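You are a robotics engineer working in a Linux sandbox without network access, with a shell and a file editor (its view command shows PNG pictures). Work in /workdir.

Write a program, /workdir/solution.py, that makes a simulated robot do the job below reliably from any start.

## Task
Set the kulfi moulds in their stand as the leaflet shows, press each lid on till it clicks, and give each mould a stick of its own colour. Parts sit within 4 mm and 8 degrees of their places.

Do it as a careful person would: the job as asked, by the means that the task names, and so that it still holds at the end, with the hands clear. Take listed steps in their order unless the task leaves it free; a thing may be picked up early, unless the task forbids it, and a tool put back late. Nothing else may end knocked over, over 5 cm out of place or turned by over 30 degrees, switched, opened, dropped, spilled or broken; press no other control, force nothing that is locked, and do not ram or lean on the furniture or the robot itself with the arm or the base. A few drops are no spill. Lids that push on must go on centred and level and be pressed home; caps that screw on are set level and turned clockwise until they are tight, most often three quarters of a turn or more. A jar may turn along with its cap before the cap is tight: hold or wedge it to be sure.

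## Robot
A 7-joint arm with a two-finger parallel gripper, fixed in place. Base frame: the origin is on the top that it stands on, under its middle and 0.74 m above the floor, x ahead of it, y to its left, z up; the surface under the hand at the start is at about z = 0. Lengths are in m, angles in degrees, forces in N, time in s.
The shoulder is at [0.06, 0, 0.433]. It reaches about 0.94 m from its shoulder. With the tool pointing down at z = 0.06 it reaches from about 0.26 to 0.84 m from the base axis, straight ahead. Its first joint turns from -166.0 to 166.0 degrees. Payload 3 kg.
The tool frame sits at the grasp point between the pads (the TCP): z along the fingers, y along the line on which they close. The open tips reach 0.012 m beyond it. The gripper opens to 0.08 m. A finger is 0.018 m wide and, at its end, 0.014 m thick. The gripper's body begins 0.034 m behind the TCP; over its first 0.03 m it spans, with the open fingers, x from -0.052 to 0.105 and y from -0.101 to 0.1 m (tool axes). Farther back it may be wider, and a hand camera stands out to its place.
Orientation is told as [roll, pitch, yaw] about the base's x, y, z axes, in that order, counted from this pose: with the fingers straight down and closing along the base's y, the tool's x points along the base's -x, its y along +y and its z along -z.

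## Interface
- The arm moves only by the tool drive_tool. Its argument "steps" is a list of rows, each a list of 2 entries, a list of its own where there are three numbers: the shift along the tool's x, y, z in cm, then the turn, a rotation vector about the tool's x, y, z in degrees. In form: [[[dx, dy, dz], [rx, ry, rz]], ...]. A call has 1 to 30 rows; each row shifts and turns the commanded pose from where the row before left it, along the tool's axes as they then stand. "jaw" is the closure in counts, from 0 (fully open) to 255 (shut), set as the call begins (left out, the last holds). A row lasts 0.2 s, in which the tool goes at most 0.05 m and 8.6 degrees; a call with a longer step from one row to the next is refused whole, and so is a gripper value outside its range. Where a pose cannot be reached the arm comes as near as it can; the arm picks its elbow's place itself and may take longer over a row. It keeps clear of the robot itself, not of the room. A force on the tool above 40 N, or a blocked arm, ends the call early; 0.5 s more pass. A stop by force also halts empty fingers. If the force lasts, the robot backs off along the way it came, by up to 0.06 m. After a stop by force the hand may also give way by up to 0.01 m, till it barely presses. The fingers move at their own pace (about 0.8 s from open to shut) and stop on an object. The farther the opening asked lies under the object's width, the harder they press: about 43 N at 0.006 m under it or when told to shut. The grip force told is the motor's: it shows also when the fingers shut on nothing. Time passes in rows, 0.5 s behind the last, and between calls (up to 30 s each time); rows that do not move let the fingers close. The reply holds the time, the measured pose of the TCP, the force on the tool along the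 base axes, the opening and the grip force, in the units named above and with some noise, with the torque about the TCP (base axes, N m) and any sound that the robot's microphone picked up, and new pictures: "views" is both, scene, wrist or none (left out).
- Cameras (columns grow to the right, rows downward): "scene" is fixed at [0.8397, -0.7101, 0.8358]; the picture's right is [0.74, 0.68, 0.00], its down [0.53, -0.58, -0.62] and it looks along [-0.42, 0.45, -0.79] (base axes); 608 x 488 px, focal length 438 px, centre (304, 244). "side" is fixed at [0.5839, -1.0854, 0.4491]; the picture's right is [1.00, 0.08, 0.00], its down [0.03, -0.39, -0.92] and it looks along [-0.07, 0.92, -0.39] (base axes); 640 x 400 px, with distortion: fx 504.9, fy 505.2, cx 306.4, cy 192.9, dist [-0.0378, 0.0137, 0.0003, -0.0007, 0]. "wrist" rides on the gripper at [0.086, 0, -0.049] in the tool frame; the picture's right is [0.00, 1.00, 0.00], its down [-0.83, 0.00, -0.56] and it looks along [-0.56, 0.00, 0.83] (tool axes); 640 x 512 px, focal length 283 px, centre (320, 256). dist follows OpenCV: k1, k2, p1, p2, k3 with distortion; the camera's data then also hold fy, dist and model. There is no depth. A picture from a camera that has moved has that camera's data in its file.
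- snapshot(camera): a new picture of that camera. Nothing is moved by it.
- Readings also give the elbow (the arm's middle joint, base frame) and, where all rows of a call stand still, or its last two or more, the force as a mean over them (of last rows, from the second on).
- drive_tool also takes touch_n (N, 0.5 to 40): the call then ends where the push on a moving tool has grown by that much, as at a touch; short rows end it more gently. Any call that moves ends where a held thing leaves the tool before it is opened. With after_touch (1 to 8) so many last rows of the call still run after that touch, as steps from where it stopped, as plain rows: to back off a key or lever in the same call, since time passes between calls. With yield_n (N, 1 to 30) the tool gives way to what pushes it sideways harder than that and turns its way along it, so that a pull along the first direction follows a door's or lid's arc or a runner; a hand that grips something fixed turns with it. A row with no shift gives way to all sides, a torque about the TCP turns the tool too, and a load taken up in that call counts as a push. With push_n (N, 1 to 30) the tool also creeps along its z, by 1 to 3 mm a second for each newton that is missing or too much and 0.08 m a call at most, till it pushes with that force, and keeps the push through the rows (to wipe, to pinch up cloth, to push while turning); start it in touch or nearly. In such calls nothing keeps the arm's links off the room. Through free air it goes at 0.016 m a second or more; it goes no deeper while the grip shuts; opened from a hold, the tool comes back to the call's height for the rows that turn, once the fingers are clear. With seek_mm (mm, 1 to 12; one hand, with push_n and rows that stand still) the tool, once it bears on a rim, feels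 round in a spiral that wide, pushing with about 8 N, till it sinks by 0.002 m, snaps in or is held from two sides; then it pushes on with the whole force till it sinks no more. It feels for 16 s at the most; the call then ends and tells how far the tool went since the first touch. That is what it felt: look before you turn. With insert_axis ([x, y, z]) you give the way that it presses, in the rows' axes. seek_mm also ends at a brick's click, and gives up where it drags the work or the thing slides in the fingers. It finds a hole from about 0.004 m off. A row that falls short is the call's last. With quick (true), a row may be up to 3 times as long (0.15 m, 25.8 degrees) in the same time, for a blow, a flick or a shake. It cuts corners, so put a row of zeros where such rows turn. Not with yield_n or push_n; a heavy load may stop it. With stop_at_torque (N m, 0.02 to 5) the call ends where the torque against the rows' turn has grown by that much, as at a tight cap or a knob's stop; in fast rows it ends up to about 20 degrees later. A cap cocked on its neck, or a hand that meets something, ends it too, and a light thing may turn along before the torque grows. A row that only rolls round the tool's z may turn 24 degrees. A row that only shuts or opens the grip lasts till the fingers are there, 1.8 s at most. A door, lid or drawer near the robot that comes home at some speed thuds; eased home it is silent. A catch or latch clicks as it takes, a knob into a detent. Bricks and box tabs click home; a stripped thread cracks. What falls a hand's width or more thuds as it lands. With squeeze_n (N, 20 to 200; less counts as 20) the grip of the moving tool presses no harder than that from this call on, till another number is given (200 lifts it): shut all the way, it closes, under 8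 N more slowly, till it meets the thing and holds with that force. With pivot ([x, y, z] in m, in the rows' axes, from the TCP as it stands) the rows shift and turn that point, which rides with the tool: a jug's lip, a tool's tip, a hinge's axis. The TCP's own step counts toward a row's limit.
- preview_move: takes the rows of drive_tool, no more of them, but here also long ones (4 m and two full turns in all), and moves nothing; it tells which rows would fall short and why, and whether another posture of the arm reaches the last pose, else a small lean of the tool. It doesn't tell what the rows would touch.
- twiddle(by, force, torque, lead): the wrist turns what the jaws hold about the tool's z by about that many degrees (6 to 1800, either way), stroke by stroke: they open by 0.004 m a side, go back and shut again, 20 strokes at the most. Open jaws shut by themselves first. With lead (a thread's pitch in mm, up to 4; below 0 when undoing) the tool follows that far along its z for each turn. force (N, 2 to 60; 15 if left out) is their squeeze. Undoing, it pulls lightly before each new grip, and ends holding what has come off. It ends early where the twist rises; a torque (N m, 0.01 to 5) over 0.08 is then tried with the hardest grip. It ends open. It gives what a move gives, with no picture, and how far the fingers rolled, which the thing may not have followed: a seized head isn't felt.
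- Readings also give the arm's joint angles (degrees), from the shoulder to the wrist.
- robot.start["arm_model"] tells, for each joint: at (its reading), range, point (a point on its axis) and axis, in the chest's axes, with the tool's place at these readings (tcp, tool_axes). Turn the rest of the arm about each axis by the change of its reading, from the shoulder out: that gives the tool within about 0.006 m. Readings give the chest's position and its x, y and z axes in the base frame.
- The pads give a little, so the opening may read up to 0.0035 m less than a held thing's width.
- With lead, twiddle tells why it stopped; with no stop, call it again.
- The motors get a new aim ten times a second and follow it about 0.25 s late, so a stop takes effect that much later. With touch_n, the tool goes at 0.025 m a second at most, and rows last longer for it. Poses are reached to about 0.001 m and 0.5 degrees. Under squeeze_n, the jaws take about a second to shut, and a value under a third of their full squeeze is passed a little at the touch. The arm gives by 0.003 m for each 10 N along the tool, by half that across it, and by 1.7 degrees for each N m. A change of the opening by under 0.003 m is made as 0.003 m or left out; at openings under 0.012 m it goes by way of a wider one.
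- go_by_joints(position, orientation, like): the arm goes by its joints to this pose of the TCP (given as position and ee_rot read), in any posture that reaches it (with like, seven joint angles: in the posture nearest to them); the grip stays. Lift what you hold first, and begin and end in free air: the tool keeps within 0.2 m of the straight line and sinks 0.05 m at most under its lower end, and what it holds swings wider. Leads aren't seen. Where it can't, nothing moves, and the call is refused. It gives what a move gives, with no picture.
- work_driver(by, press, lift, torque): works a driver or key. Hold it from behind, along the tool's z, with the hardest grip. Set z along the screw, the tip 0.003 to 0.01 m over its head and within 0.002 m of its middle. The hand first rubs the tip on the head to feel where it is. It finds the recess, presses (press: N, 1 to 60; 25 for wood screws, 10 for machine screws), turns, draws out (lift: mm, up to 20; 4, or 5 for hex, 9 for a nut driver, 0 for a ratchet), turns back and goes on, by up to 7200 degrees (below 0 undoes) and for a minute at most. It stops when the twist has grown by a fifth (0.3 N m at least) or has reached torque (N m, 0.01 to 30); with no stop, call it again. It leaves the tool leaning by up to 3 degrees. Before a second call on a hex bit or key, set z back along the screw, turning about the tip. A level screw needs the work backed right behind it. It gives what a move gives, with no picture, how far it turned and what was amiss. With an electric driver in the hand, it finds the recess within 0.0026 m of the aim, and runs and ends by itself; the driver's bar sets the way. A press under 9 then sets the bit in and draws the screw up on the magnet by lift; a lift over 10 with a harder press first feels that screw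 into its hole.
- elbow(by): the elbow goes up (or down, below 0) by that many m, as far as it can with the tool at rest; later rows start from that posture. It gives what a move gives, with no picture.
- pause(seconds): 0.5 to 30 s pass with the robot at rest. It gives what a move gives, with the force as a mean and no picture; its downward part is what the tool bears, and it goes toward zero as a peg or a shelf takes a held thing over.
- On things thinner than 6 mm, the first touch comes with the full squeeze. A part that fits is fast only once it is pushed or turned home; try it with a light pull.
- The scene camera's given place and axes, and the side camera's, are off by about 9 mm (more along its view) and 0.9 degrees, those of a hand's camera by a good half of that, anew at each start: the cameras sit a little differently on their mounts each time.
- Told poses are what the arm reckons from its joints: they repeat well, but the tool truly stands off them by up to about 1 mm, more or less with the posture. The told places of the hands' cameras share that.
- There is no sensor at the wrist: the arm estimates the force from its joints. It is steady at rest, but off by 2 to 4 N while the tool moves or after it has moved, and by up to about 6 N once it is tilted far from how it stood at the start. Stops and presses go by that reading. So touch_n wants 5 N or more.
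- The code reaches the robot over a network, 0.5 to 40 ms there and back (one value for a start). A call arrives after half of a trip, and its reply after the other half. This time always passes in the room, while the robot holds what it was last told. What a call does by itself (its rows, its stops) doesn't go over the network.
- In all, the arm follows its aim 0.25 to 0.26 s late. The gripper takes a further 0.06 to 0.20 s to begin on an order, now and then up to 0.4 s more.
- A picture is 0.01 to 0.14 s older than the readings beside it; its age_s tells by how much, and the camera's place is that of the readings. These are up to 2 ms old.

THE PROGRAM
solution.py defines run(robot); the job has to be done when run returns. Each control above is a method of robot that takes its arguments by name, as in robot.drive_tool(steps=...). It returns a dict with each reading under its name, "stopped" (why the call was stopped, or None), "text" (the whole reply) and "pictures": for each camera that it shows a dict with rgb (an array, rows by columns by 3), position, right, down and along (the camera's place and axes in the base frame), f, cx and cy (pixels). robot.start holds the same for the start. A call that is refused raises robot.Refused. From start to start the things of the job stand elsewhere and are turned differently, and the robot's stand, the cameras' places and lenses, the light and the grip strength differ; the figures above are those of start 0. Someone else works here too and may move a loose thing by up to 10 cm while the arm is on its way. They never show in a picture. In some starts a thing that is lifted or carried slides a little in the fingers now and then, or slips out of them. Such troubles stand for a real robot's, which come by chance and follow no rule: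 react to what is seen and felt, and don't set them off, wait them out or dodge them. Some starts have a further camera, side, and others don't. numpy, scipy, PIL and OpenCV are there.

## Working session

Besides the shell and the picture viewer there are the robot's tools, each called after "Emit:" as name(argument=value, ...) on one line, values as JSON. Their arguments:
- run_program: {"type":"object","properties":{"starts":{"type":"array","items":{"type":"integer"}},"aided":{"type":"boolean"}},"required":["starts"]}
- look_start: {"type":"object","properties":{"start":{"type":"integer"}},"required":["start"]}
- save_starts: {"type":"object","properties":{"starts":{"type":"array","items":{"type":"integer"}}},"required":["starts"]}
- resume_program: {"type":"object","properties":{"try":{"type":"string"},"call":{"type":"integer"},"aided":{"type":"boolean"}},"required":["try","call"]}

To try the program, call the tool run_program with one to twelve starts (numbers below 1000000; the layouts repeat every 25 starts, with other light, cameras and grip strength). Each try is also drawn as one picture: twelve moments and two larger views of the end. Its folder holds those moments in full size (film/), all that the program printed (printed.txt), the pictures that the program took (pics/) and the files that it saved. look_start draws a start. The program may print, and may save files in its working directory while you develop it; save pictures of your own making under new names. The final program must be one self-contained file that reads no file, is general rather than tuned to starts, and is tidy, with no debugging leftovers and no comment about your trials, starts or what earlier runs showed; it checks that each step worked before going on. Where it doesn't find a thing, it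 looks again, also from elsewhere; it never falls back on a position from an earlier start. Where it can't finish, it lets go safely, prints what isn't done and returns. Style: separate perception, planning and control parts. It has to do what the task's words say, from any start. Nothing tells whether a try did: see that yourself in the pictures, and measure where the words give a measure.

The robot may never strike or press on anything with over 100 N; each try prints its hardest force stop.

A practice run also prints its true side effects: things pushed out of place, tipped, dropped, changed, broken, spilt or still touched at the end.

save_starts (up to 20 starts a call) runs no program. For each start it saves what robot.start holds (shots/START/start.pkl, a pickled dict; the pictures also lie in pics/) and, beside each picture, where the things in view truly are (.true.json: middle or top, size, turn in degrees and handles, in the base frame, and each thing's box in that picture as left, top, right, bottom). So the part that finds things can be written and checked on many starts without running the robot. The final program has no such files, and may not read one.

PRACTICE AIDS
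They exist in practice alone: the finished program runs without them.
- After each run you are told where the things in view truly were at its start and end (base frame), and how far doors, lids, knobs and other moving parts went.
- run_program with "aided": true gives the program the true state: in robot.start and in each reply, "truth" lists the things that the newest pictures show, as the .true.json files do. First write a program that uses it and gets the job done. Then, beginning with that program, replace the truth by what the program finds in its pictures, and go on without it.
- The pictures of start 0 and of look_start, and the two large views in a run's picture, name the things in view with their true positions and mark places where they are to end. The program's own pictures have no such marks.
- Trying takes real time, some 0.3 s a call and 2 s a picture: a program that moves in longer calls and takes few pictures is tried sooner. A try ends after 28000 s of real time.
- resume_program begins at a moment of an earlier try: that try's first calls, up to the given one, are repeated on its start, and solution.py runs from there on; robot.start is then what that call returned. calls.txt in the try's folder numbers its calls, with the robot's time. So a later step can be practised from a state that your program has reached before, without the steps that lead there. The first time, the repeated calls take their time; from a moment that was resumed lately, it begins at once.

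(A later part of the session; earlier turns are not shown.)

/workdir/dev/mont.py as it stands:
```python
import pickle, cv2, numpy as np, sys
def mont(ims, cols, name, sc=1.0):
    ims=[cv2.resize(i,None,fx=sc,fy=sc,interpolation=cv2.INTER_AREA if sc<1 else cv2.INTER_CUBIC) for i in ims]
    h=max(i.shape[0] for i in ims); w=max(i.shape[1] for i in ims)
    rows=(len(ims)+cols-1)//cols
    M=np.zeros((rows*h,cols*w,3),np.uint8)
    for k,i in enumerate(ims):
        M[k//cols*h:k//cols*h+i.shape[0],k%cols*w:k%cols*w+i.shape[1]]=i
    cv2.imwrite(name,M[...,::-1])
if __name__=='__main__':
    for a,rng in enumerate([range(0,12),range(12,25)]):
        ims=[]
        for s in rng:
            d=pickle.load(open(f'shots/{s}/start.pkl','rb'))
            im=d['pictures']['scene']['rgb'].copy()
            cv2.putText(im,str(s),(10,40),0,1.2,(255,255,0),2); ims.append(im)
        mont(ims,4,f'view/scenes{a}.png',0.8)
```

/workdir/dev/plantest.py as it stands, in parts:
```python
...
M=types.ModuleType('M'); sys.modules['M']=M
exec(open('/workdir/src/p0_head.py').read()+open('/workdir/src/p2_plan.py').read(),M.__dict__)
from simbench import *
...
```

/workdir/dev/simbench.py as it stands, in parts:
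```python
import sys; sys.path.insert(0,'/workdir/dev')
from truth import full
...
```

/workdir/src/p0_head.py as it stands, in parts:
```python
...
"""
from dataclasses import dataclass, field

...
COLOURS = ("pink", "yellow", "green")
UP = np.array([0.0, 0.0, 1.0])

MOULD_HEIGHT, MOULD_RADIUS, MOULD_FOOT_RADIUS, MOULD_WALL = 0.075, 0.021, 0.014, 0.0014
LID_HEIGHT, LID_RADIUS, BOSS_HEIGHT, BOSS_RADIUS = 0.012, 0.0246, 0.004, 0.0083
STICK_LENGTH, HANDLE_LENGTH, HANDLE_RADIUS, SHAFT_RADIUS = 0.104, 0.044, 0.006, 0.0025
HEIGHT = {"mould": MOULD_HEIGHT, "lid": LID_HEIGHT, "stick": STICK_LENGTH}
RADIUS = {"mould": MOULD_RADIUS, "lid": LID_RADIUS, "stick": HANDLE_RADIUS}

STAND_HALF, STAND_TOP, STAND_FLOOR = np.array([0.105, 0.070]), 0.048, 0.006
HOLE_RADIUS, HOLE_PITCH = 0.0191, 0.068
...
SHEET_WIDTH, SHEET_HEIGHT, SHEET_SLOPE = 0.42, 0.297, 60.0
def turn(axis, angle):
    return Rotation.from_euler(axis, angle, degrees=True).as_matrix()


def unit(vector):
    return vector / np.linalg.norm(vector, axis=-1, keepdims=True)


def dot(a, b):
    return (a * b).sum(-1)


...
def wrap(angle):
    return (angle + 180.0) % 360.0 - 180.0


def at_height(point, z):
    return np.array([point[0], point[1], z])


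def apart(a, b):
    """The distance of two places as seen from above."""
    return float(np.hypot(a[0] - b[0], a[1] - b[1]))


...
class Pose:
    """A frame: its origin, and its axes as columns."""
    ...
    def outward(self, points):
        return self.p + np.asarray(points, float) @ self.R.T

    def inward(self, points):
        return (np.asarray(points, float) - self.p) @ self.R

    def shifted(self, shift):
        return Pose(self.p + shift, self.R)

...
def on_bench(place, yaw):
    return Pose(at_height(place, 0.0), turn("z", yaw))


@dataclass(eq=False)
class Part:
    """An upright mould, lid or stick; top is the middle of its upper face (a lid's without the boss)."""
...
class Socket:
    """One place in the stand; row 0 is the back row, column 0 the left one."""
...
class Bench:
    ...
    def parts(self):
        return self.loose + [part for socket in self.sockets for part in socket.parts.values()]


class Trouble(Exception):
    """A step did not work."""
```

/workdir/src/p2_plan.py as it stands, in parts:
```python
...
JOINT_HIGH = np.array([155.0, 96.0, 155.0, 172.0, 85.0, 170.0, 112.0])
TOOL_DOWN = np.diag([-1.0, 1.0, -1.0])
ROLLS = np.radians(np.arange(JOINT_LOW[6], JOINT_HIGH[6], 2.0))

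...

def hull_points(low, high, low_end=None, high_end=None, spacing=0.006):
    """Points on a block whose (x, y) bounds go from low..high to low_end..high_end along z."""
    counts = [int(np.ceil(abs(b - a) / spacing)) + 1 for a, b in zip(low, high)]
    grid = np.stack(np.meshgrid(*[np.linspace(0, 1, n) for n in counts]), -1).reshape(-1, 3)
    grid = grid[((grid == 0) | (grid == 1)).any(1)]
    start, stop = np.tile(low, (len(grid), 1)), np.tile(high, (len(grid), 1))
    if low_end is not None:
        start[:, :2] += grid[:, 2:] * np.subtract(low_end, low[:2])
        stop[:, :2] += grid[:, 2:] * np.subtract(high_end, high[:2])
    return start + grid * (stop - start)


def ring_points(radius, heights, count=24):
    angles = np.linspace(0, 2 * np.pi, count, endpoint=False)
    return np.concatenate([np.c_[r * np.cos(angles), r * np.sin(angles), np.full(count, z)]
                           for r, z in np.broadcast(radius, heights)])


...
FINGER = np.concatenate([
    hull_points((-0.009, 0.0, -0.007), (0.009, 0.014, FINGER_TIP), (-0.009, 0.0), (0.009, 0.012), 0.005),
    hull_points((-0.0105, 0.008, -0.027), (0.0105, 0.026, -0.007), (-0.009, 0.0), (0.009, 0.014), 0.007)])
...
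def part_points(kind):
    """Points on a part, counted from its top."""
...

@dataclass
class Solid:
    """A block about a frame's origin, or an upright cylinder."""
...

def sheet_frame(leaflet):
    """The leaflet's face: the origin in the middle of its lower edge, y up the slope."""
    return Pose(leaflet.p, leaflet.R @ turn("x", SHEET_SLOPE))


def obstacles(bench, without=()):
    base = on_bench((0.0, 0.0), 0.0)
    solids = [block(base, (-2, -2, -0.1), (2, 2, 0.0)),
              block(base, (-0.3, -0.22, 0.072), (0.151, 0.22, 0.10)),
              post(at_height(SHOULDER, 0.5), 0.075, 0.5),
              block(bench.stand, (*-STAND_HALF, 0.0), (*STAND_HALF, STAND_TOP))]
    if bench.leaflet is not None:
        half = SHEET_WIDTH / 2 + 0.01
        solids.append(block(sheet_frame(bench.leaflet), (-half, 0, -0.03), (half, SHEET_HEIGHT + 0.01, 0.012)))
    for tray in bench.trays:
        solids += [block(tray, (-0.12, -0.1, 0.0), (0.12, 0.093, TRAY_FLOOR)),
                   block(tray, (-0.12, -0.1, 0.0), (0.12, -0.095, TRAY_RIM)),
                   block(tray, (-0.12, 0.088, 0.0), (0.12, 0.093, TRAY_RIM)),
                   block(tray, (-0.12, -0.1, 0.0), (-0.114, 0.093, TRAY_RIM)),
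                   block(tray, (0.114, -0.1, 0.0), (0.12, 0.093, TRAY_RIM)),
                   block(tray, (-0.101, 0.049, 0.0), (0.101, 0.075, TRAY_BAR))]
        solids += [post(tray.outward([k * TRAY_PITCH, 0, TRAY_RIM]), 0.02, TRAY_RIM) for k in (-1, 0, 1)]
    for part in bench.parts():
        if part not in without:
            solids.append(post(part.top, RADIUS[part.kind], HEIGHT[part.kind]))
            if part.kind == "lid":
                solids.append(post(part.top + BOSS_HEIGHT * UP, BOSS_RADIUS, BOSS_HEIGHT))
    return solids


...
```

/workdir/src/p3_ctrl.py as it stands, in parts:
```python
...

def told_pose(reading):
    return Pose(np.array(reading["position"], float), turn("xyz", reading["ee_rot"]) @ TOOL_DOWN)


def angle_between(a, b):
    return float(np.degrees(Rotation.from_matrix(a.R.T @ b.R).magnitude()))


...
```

View /workdir/view/a.png

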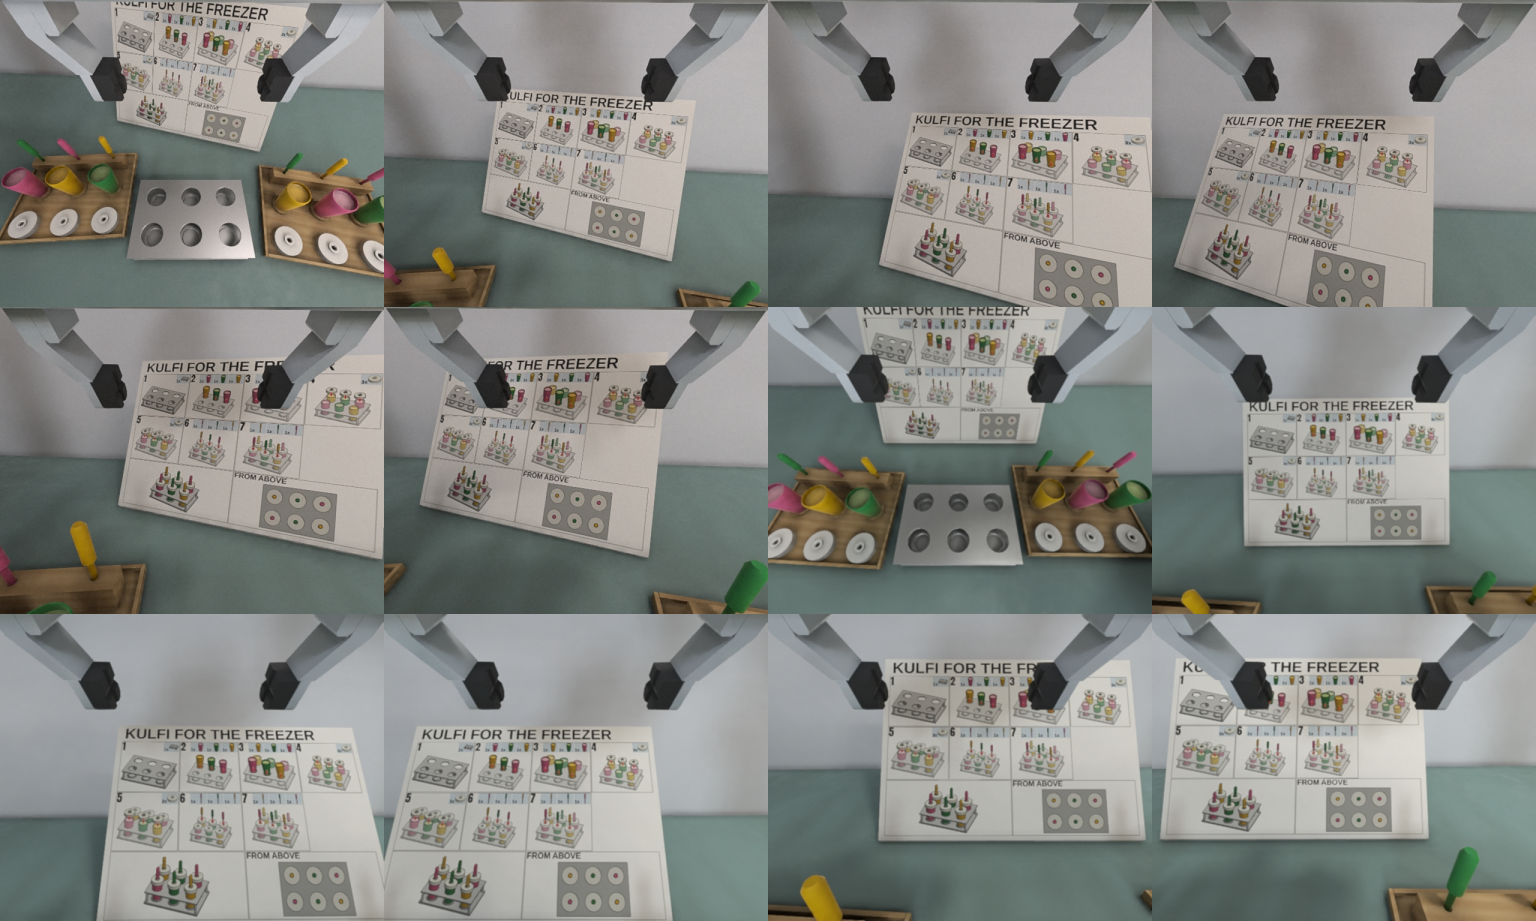

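```bash
cd /workdir && python - <<'E'
import sys,pickle; sys.path.insert(0,'dev')
from mont import mont
import numpy as np
for f in ('007_start0','008_start3'):
    o=pickle.load(open(f'runs/{f}/out.pkl','rb'))
    print(f,[(i,d['tag']) for i,d in enumerate(o) if d.get('pictures')][:200:1].__len__())
o=pickle.load(open(f'runs/008_start3/out.pkl','rb'))
def pick(tag,k=0): return [d for d in o if d['tag']==tag and d.get('pictures')][k]['pictures']['wrist']['rgb'][::-1,::-1]
ims=[pick('mould entry'),pick('mould hover'),pick('mould above',2),pick('lid hover'),pick('lid above'),pick('lid left'),pick('stick hover'),pick('stick held'),pick('mould left',2)]
mont(ims,3,'view/a.png',.85)
E
```

```text
007_start0 66
008_start3 138
```

View /workdir/view/a.png

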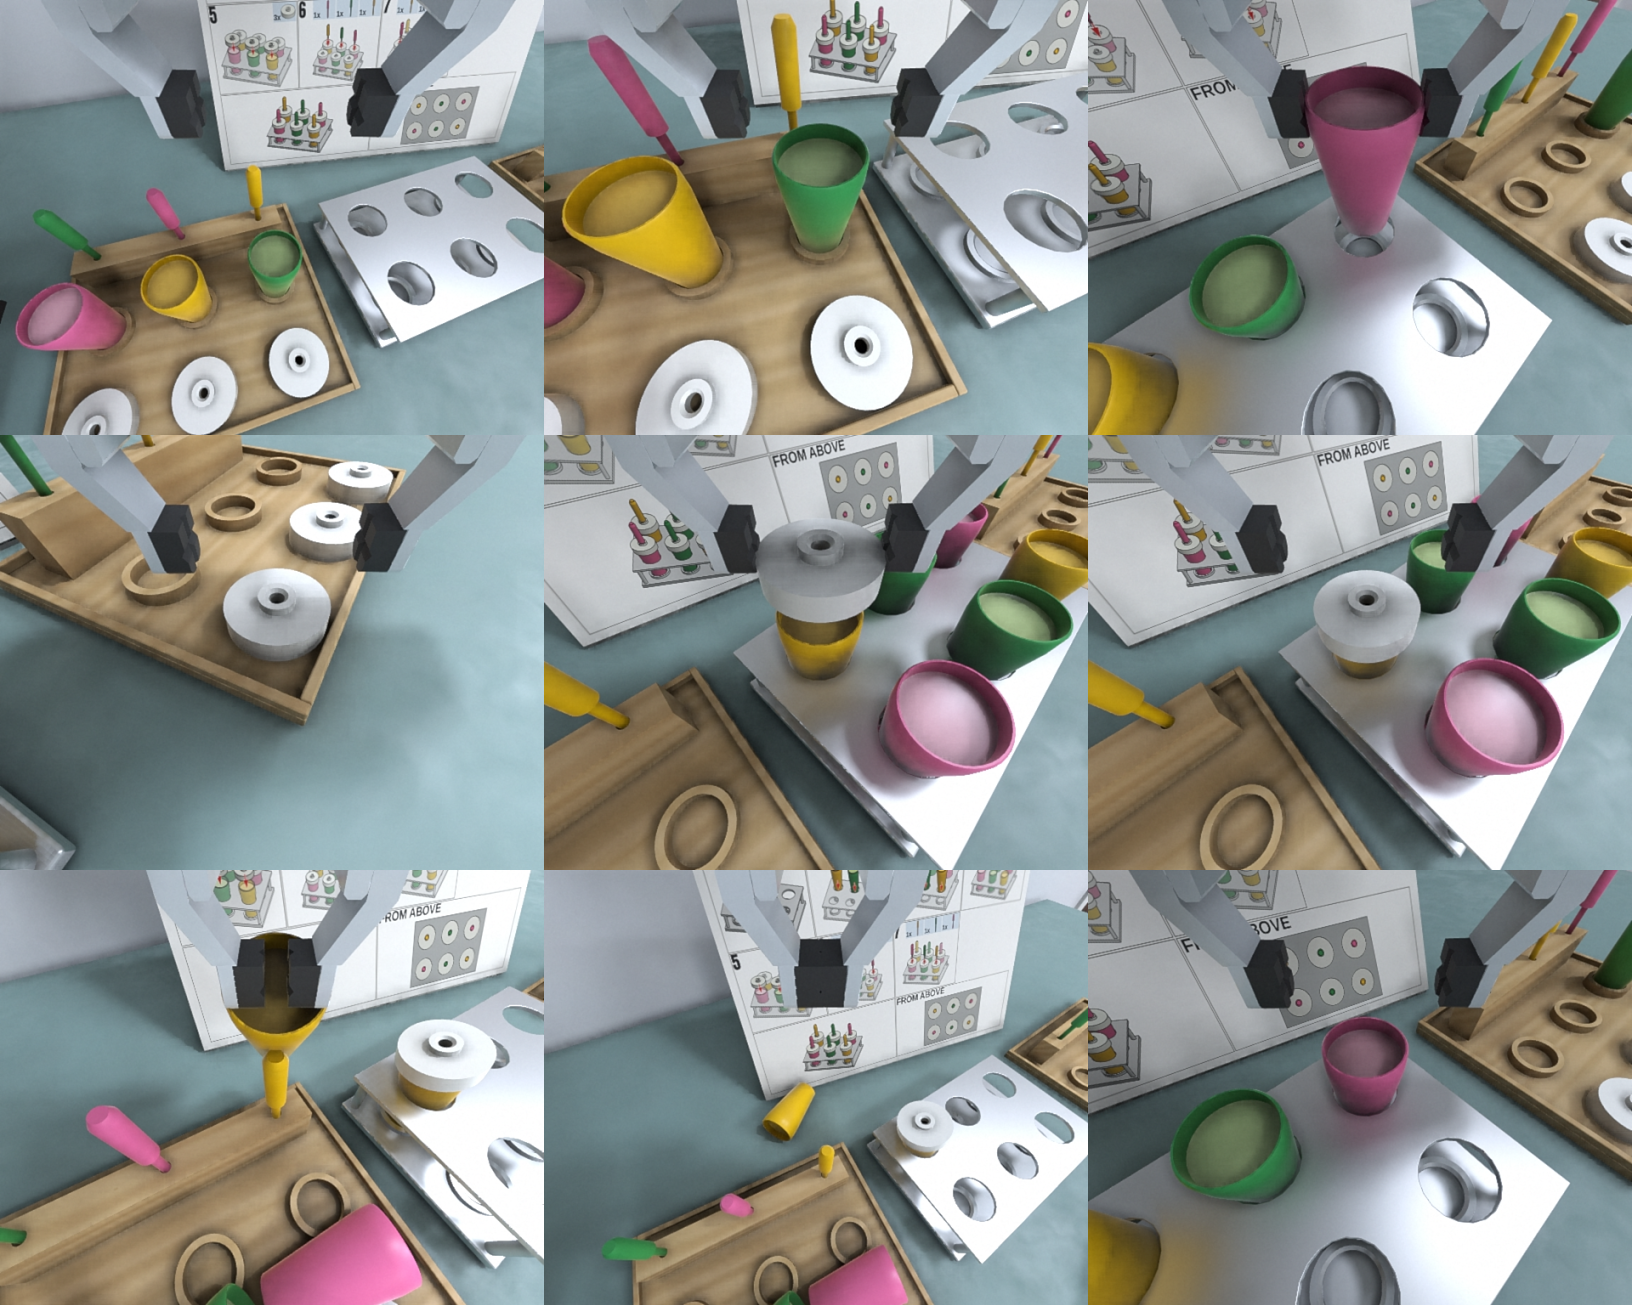

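```bash
cd /workdir && sed -i 's/np.array(\[0.105, 0.070\]), 0.048, 0.006/np.array([0.105, 0.070]), 0.048, 0.008/' src/p0_head.py && python - <<'E'
import re
h=open('src/p0_head.py').read(); p=open('src/p2_plan.py').read()
# move the shape helpers that both perception and planning use into the geometry part
a=p.index('def hull_points'); b=p.index('@dataclass\nclass Solid')
shapes=p[a:b]; p=p[:a]+p[b:]
a=p.index('def sheet_frame'); b=p.index('def obstacles')
sheet=p[a:b]; p=p[:a]+p[b:]
h=h.replace('class Trouble(Exception)', shapes+sheet+'class Trouble(Exception)')
h=h.replace('''    def shifted(self, shift):''','''    def then(self, inner):
        """The frame that stands at inner within this one."""
        return Pose(self.outward(inner.p), self.R @ inner.R)

    def inverse(self):
        return Pose(-self.p @ self.R, self.R.T)

    def shifted(self, shift):''')
c=open('src/p3_ctrl.py').read()
a=c.index('def told_pose'); b=c.index('def angle_between')
told=c[a:b]; c=c[:a]+c[b:]
p=p.replace('TOOL_DOWN = np.diag([-1.0, 1.0, -1.0])\n','')
h=h.replace('UP = np.array([0.0, 0.0, 1.0])\n','UP = np.array([0.0, 0.0, 1.0])\nTOOL_DOWN = np.diag([-1.0, 1.0, -1.0])\n')
h=h.replace('@dataclass(eq=False)\nclass Part:',told+'@dataclass(eq=False)\nclass Part:')
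open('src/p0_head.py','w').write(h); open('src/p2_plan.py','w').write(p); open('src/p3_ctrl.py','w').write(c)
E
cat > src/p1_see.py <<'E'


# ======================================================================================
# Perception: pictures and edges
# ======================================================================================

FINGER_LINK = hull_points((-0.012, 0.016, -0.040), (0.012, 0.044, -0.012), (-0.010, 0.003), (0.010, 0.020), 0.03)


def ramp(value, zero, one):
    return np.clip((value - zero) / (one - zero), 0.0, 1.0)


def picture_pose(picture):
    axes = np.array([picture["right"], picture["down"], picture["along"]], float).T
    return Pose(np.array(picture["position"], float), Rotation.from_matrix(axes).as_matrix())


def small_move(values):
    """The frame for a shift and a rotation vector."""
    return Pose(np.array(values[:3], float), Rotation.from_rotvec(values[3:6], degrees=True).as_matrix())


def paint_maps(image):
    """For each colour of the kit, how well each pixel has it."""
    hue, saturation, value = cv2.split(cv2.cvtColor(image / 255, cv2.COLOR_RGB2HSV))
    lit = ramp(value, 0.04, 0.10)
    return {"pink": ramp(np.abs(wrap(hue - 338)), 35, 25) * ramp(saturation, 0.22, 0.36) * lit,
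            "yellow": ramp(np.abs(wrap(hue - 48)), 18, 12) * ramp(saturation, 0.58, 0.72) * lit,
            "green": ramp(np.abs(wrap(hue - 120)), 42, 32) * ramp(saturation, 0.30, 0.44) * lit,
            "white": ramp(saturation, 0.26, 0.16) * ramp(value, 0.15, 0.25)}


class View:
    """A picture of the wrist camera. Curves are arrays of short segments, of shape (..., count, 2, 3)."""

    def __init__(self, reading, mount_error):
        picture = reading["pictures"]["wrist"]
        self.image = cv2.GaussianBlur(picture["rgb"].astype(np.float32), (0, 0), 0.7)
        self.focal, self.centre = picture["f"], np.array([picture["cx"], picture["cy"]]) - 0.5
        self.told = picture_pose(picture)
        self.camera = self.told.then(mount_error)
        self.tool = told_pose(reading)
        self.paint = paint_maps(self.image)
        self.grains = {}
        self.free = np.zeros(self.image.shape[:2], np.float32)
        self.free[3:-12, 3:-3] = 1
        for side in (1, -1):
            for piece in (FINGER[FINGER[:, 2] > -0.008], FINGER_LINK):
                self.cover(self.tool.outward((piece + [0.0, reading["width"] / 2, 0.0]) * [1, side, 1]))

    def project(self, points):
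        local = self.camera.inward(points)
        return local[..., :2] / np.maximum(local[..., 2:], 1e-3) * self.focal + self.centre

    def cover(self, points):
        """Leave out the pixels that a convex thing hides."""
        if self.camera.inward(points)[:, 2].min() > 0.01:
            hull = cv2.convexHull(np.round(self.project(points)).astype(np.int32))
            cv2.fillConvexPoly(self.free, hull, 0)
            cv2.polylines(self.free, [hull], True, 0, 5)

    def behind(self, things, place):
        """This view less what those of the things hide that are nearer than the place."""
        view = copy.copy(self)
        view.free = self.free.copy()
        for points in things:
            if apart(points.mean(0), self.camera.p) < apart(place, self.camera.p) or points[:, 2].min() > place[2]:
                view.cover(points)
        return view

    def places(self, height, step, reach):
        """The points at a height that a grid of pixels shows, as far as they are within reach."""
        rows, columns = np.mgrid[0:self.free.shape[0]:step, 0:self.free.shape[1]:step].reshape(2, -1)
        rays = np.c_[(np.c_[columns, rows] - self.centre) / self.focal, np.ones(len(rows))] @ self.camera.R.T
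        rays = rays[unit(rays)[:, 2] < (height - self.camera.p[2]) / reach]
        return self.camera.p + rays * ((height - self.camera.p[2]) / rays[:, 2:])

    @staticmethod
    def sample(layer, pixels):
        """A layer's values between its pixels, and zero outside."""
        flat = np.clip(pixels, -9, 9999).reshape(-1, 2).astype(np.float32)
        padded = np.concatenate([flat, np.zeros((1024 - len(flat) % 1024, 2), np.float32)]).reshape(-1, 1024, 2)
        values = cv2.remap(layer, padded, None, cv2.INTER_LINEAR)
        return values.reshape(-1, *layer.shape[2:])[:len(flat)].reshape(pixels.shape[:-1] + layer.shape[2:])

    def grain(self, blur):
        """For each pixel the doubled angle of the edge there, as a vector that is near 1 for a clear edge."""
        if blur not in self.grains:
            smooth = cv2.GaussianBlur(np.sqrt(self.image + 8), (0, 0), blur)
            across, down = (cv2.Sobel(smooth, -1, *order) * blur / 8 for order in ((1, 0), (0, 1)))
            xx, xy, yy = dot(across, across), dot(across, down), dot(down, down)
            self.grains[blur] = np.dstack([xx - yy, 2 * xy]) / (xx + yy + 0.12 ** 2)[..., None]
        return self.grains[blur]

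    def support(self, curves, blur=1.0, least=0.5):
        """How much of the curves' length the picture's edges bear out; at least that share has to be in sight."""
        ends = self.project(curves)
        middle, run = ends.mean(-2), ends[..., 1, :] - ends[..., 0, :]
        length = np.minimum(np.linalg.norm(run, axis=-1), 200) + 1e-9
        grain, seen = self.sample(self.grain(blur), middle), self.sample(self.free, middle)
        along = grain[..., 0] * (run[..., 1] ** 2 - run[..., 0] ** 2) - 2 * grain[..., 1] * run[..., 0] * run[..., 1]
        along /= dot(run, run) + 1e-9
        return dot(along * seen, length) / np.maximum(dot(seen, length), least * length.sum(-1))

    def in_sight(self, curves):
        return float(self.sample(self.free, self.project(curves.mean(-2))).mean())

    def nearest_edges(self, curves, reach):
        """For each segment: the clearest edge within reach across it, its normal, and its weight."""
        ends = self.project(curves)
        middle, run = ends.mean(1), ends[:, 1] - ends[:, 0]
        length = np.linalg.norm(run, axis=1) + 1e-9
        normal = run[:, ::-1] * [1, -1] / length[:, None]
        offsets = np.arange(-reach - 0.5, reach + 0.51, 0.25)
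        line = middle[:, None] + offsets[:, None] * normal[:, None]
        change = np.linalg.norm(self.sample(self.image, line + 0.75 * normal[:, None])
                                - self.sample(self.image, line - 0.75 * normal[:, None]), axis=-1)
        peak = (change[:, 1:-1] >= change[:, :-2]) & (change[:, 1:-1] >= change[:, 2:])
        merit = peak * change[:, 1:-1] * np.exp(-(offsets[1:-1] / reach) ** 2)
        best = merit.argmax(1) + 1
        strength = change[np.arange(len(best)), best] * (merit.max(1) > 0)
        weight = ramp(strength, 4, 14) * np.sqrt(np.minimum(length / 3, 1)) * (self.sample(self.free, middle) > 0.99)
        return middle + offsets[best][:, None] * normal, normal, weight


def fit_edges(views, model, guess, spread, reaches=(4.0, 2.5, 1.5)):
    """The values, near the guess by about spread, for which model(values, view) lies on the pictures' edges."""
    guess, spread = np.array(guess, float), np.array(spread, float)
    change = np.zeros(len(guess))
    for reach in reaches:
        edges = [view.nearest_edges(model(guess + change * spread, view), reach) for view in views]
        scale = max(0.5, reach / 3)

        def misfit(trial):
            gaps = [dot(view.project(model(guess + trial * spread, view)).mean(1) - edge, normal) / scale
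                    for view, (edge, normal, _) in zip(views, edges)]
            gaps, weights = np.concatenate(gaps), np.concatenate([weight for _, _, weight in edges])
            return np.concatenate([weights * np.sign(gaps) * np.sqrt(np.log1p(gaps ** 2)), trial])

        change = least_squares(misfit, change, xtol=1e-3, max_nfev=20).x
    return guess + change * spread


def peaks(places, scores, spacing, least, count):
    """The indices of the best scores whose places keep this far apart."""
    scores, chosen = scores.copy(), []
    while len(chosen) < count and len(scores) and scores.max() > least:
        chosen.append(int(scores.argmax()))
        scores[np.linalg.norm(places - places[chosen[-1]], axis=1) < spacing] = least
    return chosen


# ======================================================================================
# Perception: the outlines of the things
# ======================================================================================

def around(radius, height, angle):
    return np.stack(np.broadcast_arrays(radius * np.cos(angle), radius * np.sin(angle), height), -1)


def segments(points):
    return np.stack([points[..., :-1, :], points[..., 1:, :]], -2)


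def arc(radius, height, middle=0.0, half=np.pi, count=24):
    return segments(around(radius, height, middle + half * np.linspace(-1, 1, count + 1)))


def rectangle(low, high, height=0.0, count=12):
    corners = [(*low, height), (high[0], low[1], height), (*high, height), (low[0], high[1], height)]
    return np.concatenate([segments(np.linspace(a, b, count + 1)) for a, b in zip(corners, np.roll(corners, -1, 0))])


def facing(eye, radius, taper=0.0):
    """Toward where a round wall faces an eye, and how far to each side of that it is seen."""
    cosine = (radius + taper * eye[..., 2:]) / (np.hypot(eye[..., :1], eye[..., 1:2]) + 1e-9)
    return np.arctan2(eye[..., 1:2], eye[..., :1]), np.arccos(np.clip(cosine, -1, 1))


def flanks(eye, radius, top, bottom, count, taper=0.0):
    """The two lines where a round wall turns out of sight; they shrink to nothing if it isn't seen."""
    bearing, half = facing(eye, radius, taper)
    heights = top + (bottom - top) * np.linspace(0, 1, count + 1) * (half > 0)
    return [segments(around(radius + taper * heights, heights, bearing + side * half)) for side in (-1, 1)]


TAPER = (MOULD_RADIUS - MOULD_FOOT_RADIUS) / MOULD_HEIGHT
BORE_RADIUS, CHAMFER = 0.0047, 0.003


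def outline(kind, eye, whole=False):
    """A part's edges in its own frame, as seen from eye; with whole also those that a holder would hide."""
    if kind == "mould":
        bearing, half = facing(eye, MOULD_RADIUS, TAPER)
        curves = [arc(MOULD_RADIUS, 0.0, bearing + np.pi, np.pi - half),
                  arc(MOULD_RADIUS - MOULD_WALL, 0.0, bearing, 0.7 * half, 8),
                  *flanks(eye, MOULD_RADIUS, 0.0, -MOULD_HEIGHT if whole else -0.03, 16 if whole else 6, TAPER)]
        if whole:
            curves.append(arc(MOULD_FOOT_RADIUS, -MOULD_HEIGHT, bearing, half, 10))
    elif kind == "lid":
        bearing, half = facing(eye, LID_RADIUS)
        curves = [arc(LID_RADIUS, 0.0, bearing + np.pi, np.pi - half),
                  arc(LID_RADIUS, -LID_HEIGHT, bearing, half, 16),
                  arc(BORE_RADIUS, BOSS_HEIGHT, bearing, np.pi, 10),
                  *flanks(eye, LID_RADIUS, 0.0, -LID_HEIGHT, 3)]
    else:
        bearing, half = facing(eye, HANDLE_RADIUS)
        curves = [arc(HANDLE_RADIUS - 0.0017, 0.0, bearing + np.pi, 0.6 * (np.pi - half), 6),
                  arc(HANDLE_RADIUS, -HANDLE_LENGTH, bearing, half, 8),
                  *flanks(eye, HANDLE_RADIUS, -CHAMFER, -HANDLE_LENGTH, 10)]
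        if whole:
            curves += flanks(eye, SHAFT_RADIUS, -HANDLE_LENGTH - 0.012, -STICK_LENGTH + 0.006, 10)
    return np.concatenate(curves, -3)


def painted_points(kind, eye):
    """Points of a part, in its own frame, that show its colour."""
    if kind == "mould":
        bearing, half = facing(eye, MOULD_RADIUS, TAPER)
        fan, depth = np.tile([-0.6, 0.0, 0.6], 3), np.repeat([-0.004, -0.014, -0.024], 3)
        return np.concatenate([around(MOULD_RADIUS + TAPER * depth, depth, bearing + half * fan),
                               around(MOULD_RADIUS - MOULD_WALL, -0.003, bearing + np.pi + fan[:3])], -2)
    bearing = facing(eye, 0.0)[0]
    if kind == "lid":
        return around(0.018, 0.0, bearing + np.linspace(0, 2 * np.pi, 10, endpoint=False))
    return around(0.0, np.linspace(-0.002, 0.006 - HANDLE_LENGTH, 6), bearing)


def outline_at(part_kind, frame, view, whole=False):
    return frame.outward(outline(part_kind, frame.inward(view.camera.p), whole))


def upright(top):
    return Pose(np.array(top, float), np.eye(3))


def hulls(parts):
    """Convex sets of points that stand for the parts, where they may hide something."""
    return [part.top + part_points(part.kind) for part in parts]


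# ======================================================================================
# Perception: moulds, lids and sticks
# ======================================================================================

SURE = 0.42
SIGHT = 0.60


def paint_share(view, kind, colour, tops):
    pixels = view.project(tops[..., None, :] + painted_points(kind, view.camera.p - tops))
    seen = view.sample(view.free, pixels)
    share = dot(view.sample(view.paint[colour], pixels), seen) / np.maximum(seen.sum(-1), 0.5 * seen.shape[-1])
    if kind == "lid":
        face = np.median(view.sample(view.image, pixels).sum(-1), axis=-1)
        bore = view.sample(view.image, view.project(tops + BOSS_HEIGHT * UP)).sum(-1)
        share = share * ramp(bore / (face + 1), 0.92, 0.75)
    return share


def likeness(view, kind, colour, tops, blur=1.0):
    """How well upright parts with their tops here fit the picture, from 0 to 1."""
    curves = tops[..., None, None, :] + outline(kind, view.camera.p - tops)
    return np.maximum(view.support(curves, blur), 0) * ramp(paint_share(view, kind, colour, tops), 0.2, 0.75)


def refine(views, kind, top, height_spread=0.0003):
    def model(values, view):
        return outline_at(kind, upright(values), view)
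    return fit_edges(views, model, top, [0.01, 0.01, height_spread])


def colours_of(kind):
    return ("white",) if kind == "lid" else COLOURS


def find_parts(view, kind, height):
    """The upright parts of a kind with their tops at about this height, each with its likeness."""
    places = view.places(height, 2, SIGHT)
    found = []
    for colour in colours_of(kind):
        tops = places[paint_share(view, kind, colour, places) > 0.4]
        for index in peaks(tops, likeness(view, kind, colour, tops, 1.5), RADIUS[kind], 0.25, 8):
            top = refine([view], kind, tops[index])
            found.append((float(likeness(view, kind, colour, top)), Part(kind, colour, top)))
    return sorted((entry for entry in found if entry[0] > SURE), key=lambda entry: -entry[0])


# ======================================================================================
# Perception: the stand and the leaflet
# ======================================================================================

def socket_ring(socket):
    """The middle, in the stand's frame, and the radius of the uppermost ring that a place shows."""
    for kind in ("lid", "mould"):
        if kind in socket.parts:
            return at_height(socket.local, socket.parts[kind].top[2]), RADIUS[kind]
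    return at_height(socket.local, STAND_TOP), HOLE_RADIUS


def stand_curves(sockets):
    return np.concatenate([rectangle(-STAND_HALF, STAND_HALF, STAND_TOP)]
                          + [middle + arc(radius, 0.0, count=16) for middle, radius in map(socket_ring, sockets)])


def fit_stand(views, sockets, stand):
    curves = stand_curves(sockets)
    values = fit_edges(views, lambda values, _: on_bench(values, values[2]).outward(curves),
                       [*stand.p[:2], stand.yaw], [0.01, 0.01, 5.0])
    return on_bench(values, values[2])


def find_stand(view, sockets):
    """The stand's pose, or None: each ring in the picture is tried as each of its places."""
    curves, rings, best = stand_curves(sockets), {}, (0.0, None)
    for middle, radius in map(socket_ring, sockets):
        if radius not in rings:
            places = view.places(middle[2], 2, 0.9)
            scores = view.support(places[:, None, None] + arc(radius, 0.0, count=12), 1.5, 0.8)
            rings[radius] = places[peaks(places, scores, radius, 0.2, 40)]
        for yaw in range(0, 360 if len(rings[radius]) else 0, 2):
            origins = rings[radius] - turn("z", yaw) @ middle
            scores = view.support(origins[:, None, None] + curves @ turn("z", yaw).T, 1.5, 0.7)
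            if scores.max() > best[0]:
                best = (scores.max(), on_bench(origins[scores.argmax()], yaw))
    if best[1] is None:
        return None
    stand = fit_stand([view], sockets, best[1])
    return stand if view.support(stand.outward(curves), 1.0, 0.7) > SURE else None


def calibrate(views, sockets, stand):
    """The stand's pose and the error of the camera's mount, from views of the stand from all sides."""
    curves = stand_curves(sockets)

    def model(values, view):
        true_camera = view.told.then(small_move(values[3:]))
        return view.camera.outward(true_camera.inward(on_bench(values, values[2]).outward(curves)))

    seen = [(view, find_stand(view, sockets)) for view in views]
    seen = [(view, Pose(pose.p, pose.R if abs(wrap(pose.yaw - stand.yaw)) < 90 else pose.R @ turn("z", 180)))
            for view, pose in seen if pose is not None]
    if len(seen) < 3:
        raise Trouble("the stand was not seen from enough sides")
    views, spread = [view for view, _ in seen], np.array([0.05, 0.05, 20.0] + [0.005] * 3 + [0.7] * 3)
    guess = np.r_[seen[0][1].p[:2], seen[0][1].yaw, np.zeros(6)]

    def misfit(change):
        gaps = [view.project(model(guess + change * spread, view)) - view.project(pose.outward(curves))
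                for view, pose in seen]
        return np.concatenate([np.ravel(gaps) / 4, change])

    guess = guess + least_squares(misfit, np.zeros(9), loss="soft_l1").x * spread
    values = fit_edges(views, model, guess, spread, (3.0, 2.0, 1.5))
    return on_bench(values, values[2]), small_move(values[3:])


PLAN_MIDDLE, PLAN_HALF = np.array([0.1008, 0.0454, 0.0]), np.array([0.0519, 0.0345])
PLAN_SCALE, DISC_RADIUS, DOT_RADIUS = 0.488, 0.0115, 0.0018


def plan_curves(sockets):
    """The leaflet's drawing of the stand from above, in the sheet's frame."""
    return PLAN_MIDDLE + np.concatenate([rectangle(-PLAN_HALF, PLAN_HALF, count=6)]
                                        + [PLAN_SCALE * s.local + arc(DISC_RADIUS, 0.0, count=8) for s in sockets])


def sheet_curves(sockets):
    edges = rectangle((-SHEET_WIDTH / 2, 0.0), (SHEET_WIDTH / 2, SHEET_HEIGHT), count=8)
    return np.concatenate([edges[edges[:, :, 1].max(1) < SHEET_HEIGHT / 2], plan_curves(sockets)])


def find_leaflet(view, sockets, stand):
    """The pose of the leaflet if it stands behind the stand, or None."""
    curves, found = sheet_curves(sockets), []
    grid = np.mgrid[-0.2:0.2:0.005, 0.12:0.42:0.005, 0:1].reshape(3, -1).T
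    origins = stand.outward(grid)
    for yaw in stand.yaw + np.arange(-39, 40, 3):
        turned = sheet_frame(on_bench((0.0, 0.0), yaw)).outward(curves)
        scores = view.support(origins[:, None, None] + turned, 2.0, 0.8)
        found += [(scores[index], *origins[index][:2], yaw) for index in peaks(origins, scores, 0.02, 0.1, 2)]

    def model(values, _):
        return sheet_frame(on_bench(values, values[2])).outward(curves)

    fits = [fit_edges([view], model, guess[1:], [0.02, 0.02, 5.0]) for guess in sorted(found, reverse=True)[:6]]
    rated = [(view.support(model(values, view), 1.0, 0.8), *values) for values in fits]
    if not rated or max(rated)[0] < SURE:
        return None
    return on_bench(max(rated)[1:], max(rated)[3])


def read_leaflet(view, sockets, leaflet):
    """The colour that the leaflet's plan shows in each place, or None if it isn't clear."""
    curves = plan_curves(sockets)

    def sheet(values):
        return sheet_frame(leaflet).then(small_move(values))

    values = fit_edges([view], lambda values, _: sheet(values).outward(curves), np.zeros(6),
                       [0.01, 0.01, 0.005, 2.0, 2.0, 2.0], (6.0, 4.0, 2.5, 1.5))
    if view.support(sheet(values).outward(curves), 1.0, 1.0) < SURE:
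        return None
    colours = []
    for socket in sockets:
        spot, paper = (view.sample(view.image, view.project(sheet(values).outward(
            PLAN_MIDDLE + PLAN_SCALE * socket.local + ring_points(radius, [0.0])))).mean(0)
            for radius in (DOT_RADIUS / 2, 0.75 * DISC_RADIUS))
        hue, saturation, _ = cv2.cvtColor(np.float32([[spot / paper]]), cv2.COLOR_RGB2HSV)[0, 0]
        misses = [abs(wrap(hue - own)) for own in (338, 45, 125)]
        if saturation < 0.12 or min(misses) > 35:
            return None
        colours.append(COLOURS[int(np.argmin(misses))])
    return colours
E
sed -i 's/^from dataclasses import dataclass, field/import copy\nfrom dataclasses import dataclass, field/' src/p0_head.py
cat > dev/load.py <<'E'
import sys,types,pickle,time,numpy as np,cv2
sys.path.insert(0,'/workdir/dev')
from mont import mont
M=types.ModuleType('M'); sys.modules['M']=M
import os
exec(compile(''.join(open('/workdir/src/'+f).read() for f in sorted(os.listdir('/workdir/src')) if f.endswith('.py')),'/workdir/dev/all.py','exec'),M.__dict__)
open('/workdir/dev/all.py','w').write(''.join(open('/workdir/src/'+f).read() for f in sorted(os.listdir('/workdir/src')) if f.endswith('.py')))
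np.set_printoptions(precision=4,suppress=True,linewidth=170)
NOERR=M.Pose(np.zeros(3),np.eye(3))
def sockets(): return [M.Socket(r,c,None) for r in (0,1) for c in range(3)]
def draw(v,curves,sc=1.,mask=True,text=None):
    im=v.image.copy()
    if mask: im=im*(0.6+0.4*v.free[...,None])
    im=cv2.resize(np.clip(im,0,255).astype(np.uint8),None,fx=sc,fy=sc,interpolation=cv2.INTER_CUBIC)
    for c in curves:
        for s in v.project(c):
            if abs(s).max()<3000:
                p=np.round(((s+.5)*sc-.5)*16).astype(int); m=p.mean(0).astype(int)
                cv2.circle(im,tuple(map(int,m)),14,(255,0,0),-1,cv2.LINE_AA,4)
    im=np.ascontiguousarray(im[::-1,::-1])
    if text: cv2.putText(im,text,(5,22),0,.7,(255,255,0),2)
    return im
E
cat > dev/t1.py <<'E'
from load import *
ims=[]
for f in ('004_start0','004_start1'):
    o=pickle.load(open(f'/workdir/runs/{f}/out.pkl','rb'))
    v=M.View(o[0],NOERR); S=sockets(); t=time.time()
    st=M.find_stand(v,S); print(st.p,st.yaw,v.support(st.outward(M.stand_curves(S))),time.time()-t)
    C=[st.outward(M.stand_curves(S))]
    for k in ('mould','lid','stick'):
        t=time.time(); P=M.find_parts(v,k,.008+M.HEIGHT[k]); print(k,[(round(s,2),p.colour) for s,p in P],round(time.time()-t,1))
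        C+=[M.outline_at(k,M.upright(p.top),v) for s,p in P]
    for flip in (0,180):
        t=time.time(); L=M.find_leaflet(v,S,M.on_bench(st.p,st.yaw+flip)); print(L and (L.p,L.yaw,v.support(M.sheet_frame(L).outward(M.sheet_curves(S)))),time.time()-t)
        if L: 
            C.append(M.sheet_frame(L).outward(M.sheet_curves(S)))
            for d in o[:6]: print(M.read_leaflet(M.View(d,NOERR),S,L))
    ims.append(draw(v,C,1.3))
mont(ims,2,'/workdir/view/a.png')
E
cd dev && python t1.py
```

```text
[ 0.472  -0.2813  0.    ] -40.780139730069806 0.9339402248277132 2.4725582599639893
mould [(0.9, 'pink'), (0.88, 'yellow'), (0.85, 'yellow'), (0.85, 'pink'), (0.84, 'green')] 0.4
lid [(0.94, 'white'), (0.9, 'white'), (0.88, 'white'), (0.86, 'white'), (0.86, 'white'), (0.75, 'white')] 0.4
stick [(0.9, 'yellow'), (0.9, 'yellow'), (0.9, 'yellow'), (0.89, 'pink'), (0.89, 'pink'), (0.85, 'yellow'), (0.85, 'yellow'), (0.85, 'yellow'), (0.82, 'green'), (0.82, 'green'), (0.82, 'green'), (0.82, 'green'), (0.82, 'green'), (0.76, 'pink'), (0.69, 'pink'), (0.67, 'pink'), (0.67, 'green'), (0.59, 'yellow'), (0.52, 'green'), (0.49, 'green'), (0.47, 'pink'), (0.45, 'yellow')] 0.8
(array([ 0.6083, -0.0914,  0.    ]), -56.72269170391013, np.float64(0.9679068006489673)) 3.1691627502441406
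['yellow', 'green', 'pink', 'pink', 'green', 'yellow']
['yellow', 'green', 'pink', 'pink', 'green', 'yellow']
['yellow', 'green', 'pink', 'pink', 'green', 'yellow']
['yellow', 'green', 'pink', 'pink', 'green', 'yellow']
['yellow', 'green', 'pink', 'pink', 'green', 'yellow']
['yellow', 'green', 'pink', 'pink', 'green', 'yellow']
None 2.920273780822754
[0.5071 0.2367 0.    ] -135.9509696619922 0.9565798568374712 2.1480607986450195
mould [(0.93, 'green'), (0.88, 'pink'), (0.88, 'yellow'), (0.83, 'green'), (0.83, 'yellow'), (0.8, 'pink')] 0.4
lid [(0.95, 'white'), (0.94, 'white'), (0.9, 'white'), (0.89, 'white'), (0.86, 'white'), (0.84, 'white'), (0.53, 'white')] 0.4
stick [(0.92, 'pink'), (0.92, 'pink'), (0.92, 'pink'), (0.89, 'yellow'), (0.89, 'yellow'), (0.89, 'yellow'), (0.86, 'pink'), (0.86, 'green'), (0.85, 'green'), (0.85, 'pink'), (0.85, 'green'), (0.85, 'yellow'), (0.85, 'yellow'), (0.85, 'yellow'), (0.81, 'green'), (0.81, 'green'), (0.74, 'pink'), (0.68, 'pink'), (0.61, 'green'), (0.59, 'yellow'), (0.55, 'green'), (0.55, 'yellow'), (0.53, 'green')] 0.6
(array([0.6593, 0.0691, 0.    ]), -135.6888714106508, np.float64(0.8721390027432065)) 2.9897420406341553
None
['yellow', 'green', 'pink', 'pink', 'green', 'yellow']
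None
['yellow', 'green', 'pink', 'pink', 'green', 'yellow']
['yellow', 'green', 'pink', 'pink', 'green', 'yellow']
['yellow', 'green', 'pink', 'pink', 'green', 'yellow']
None 2.89216685295105
```

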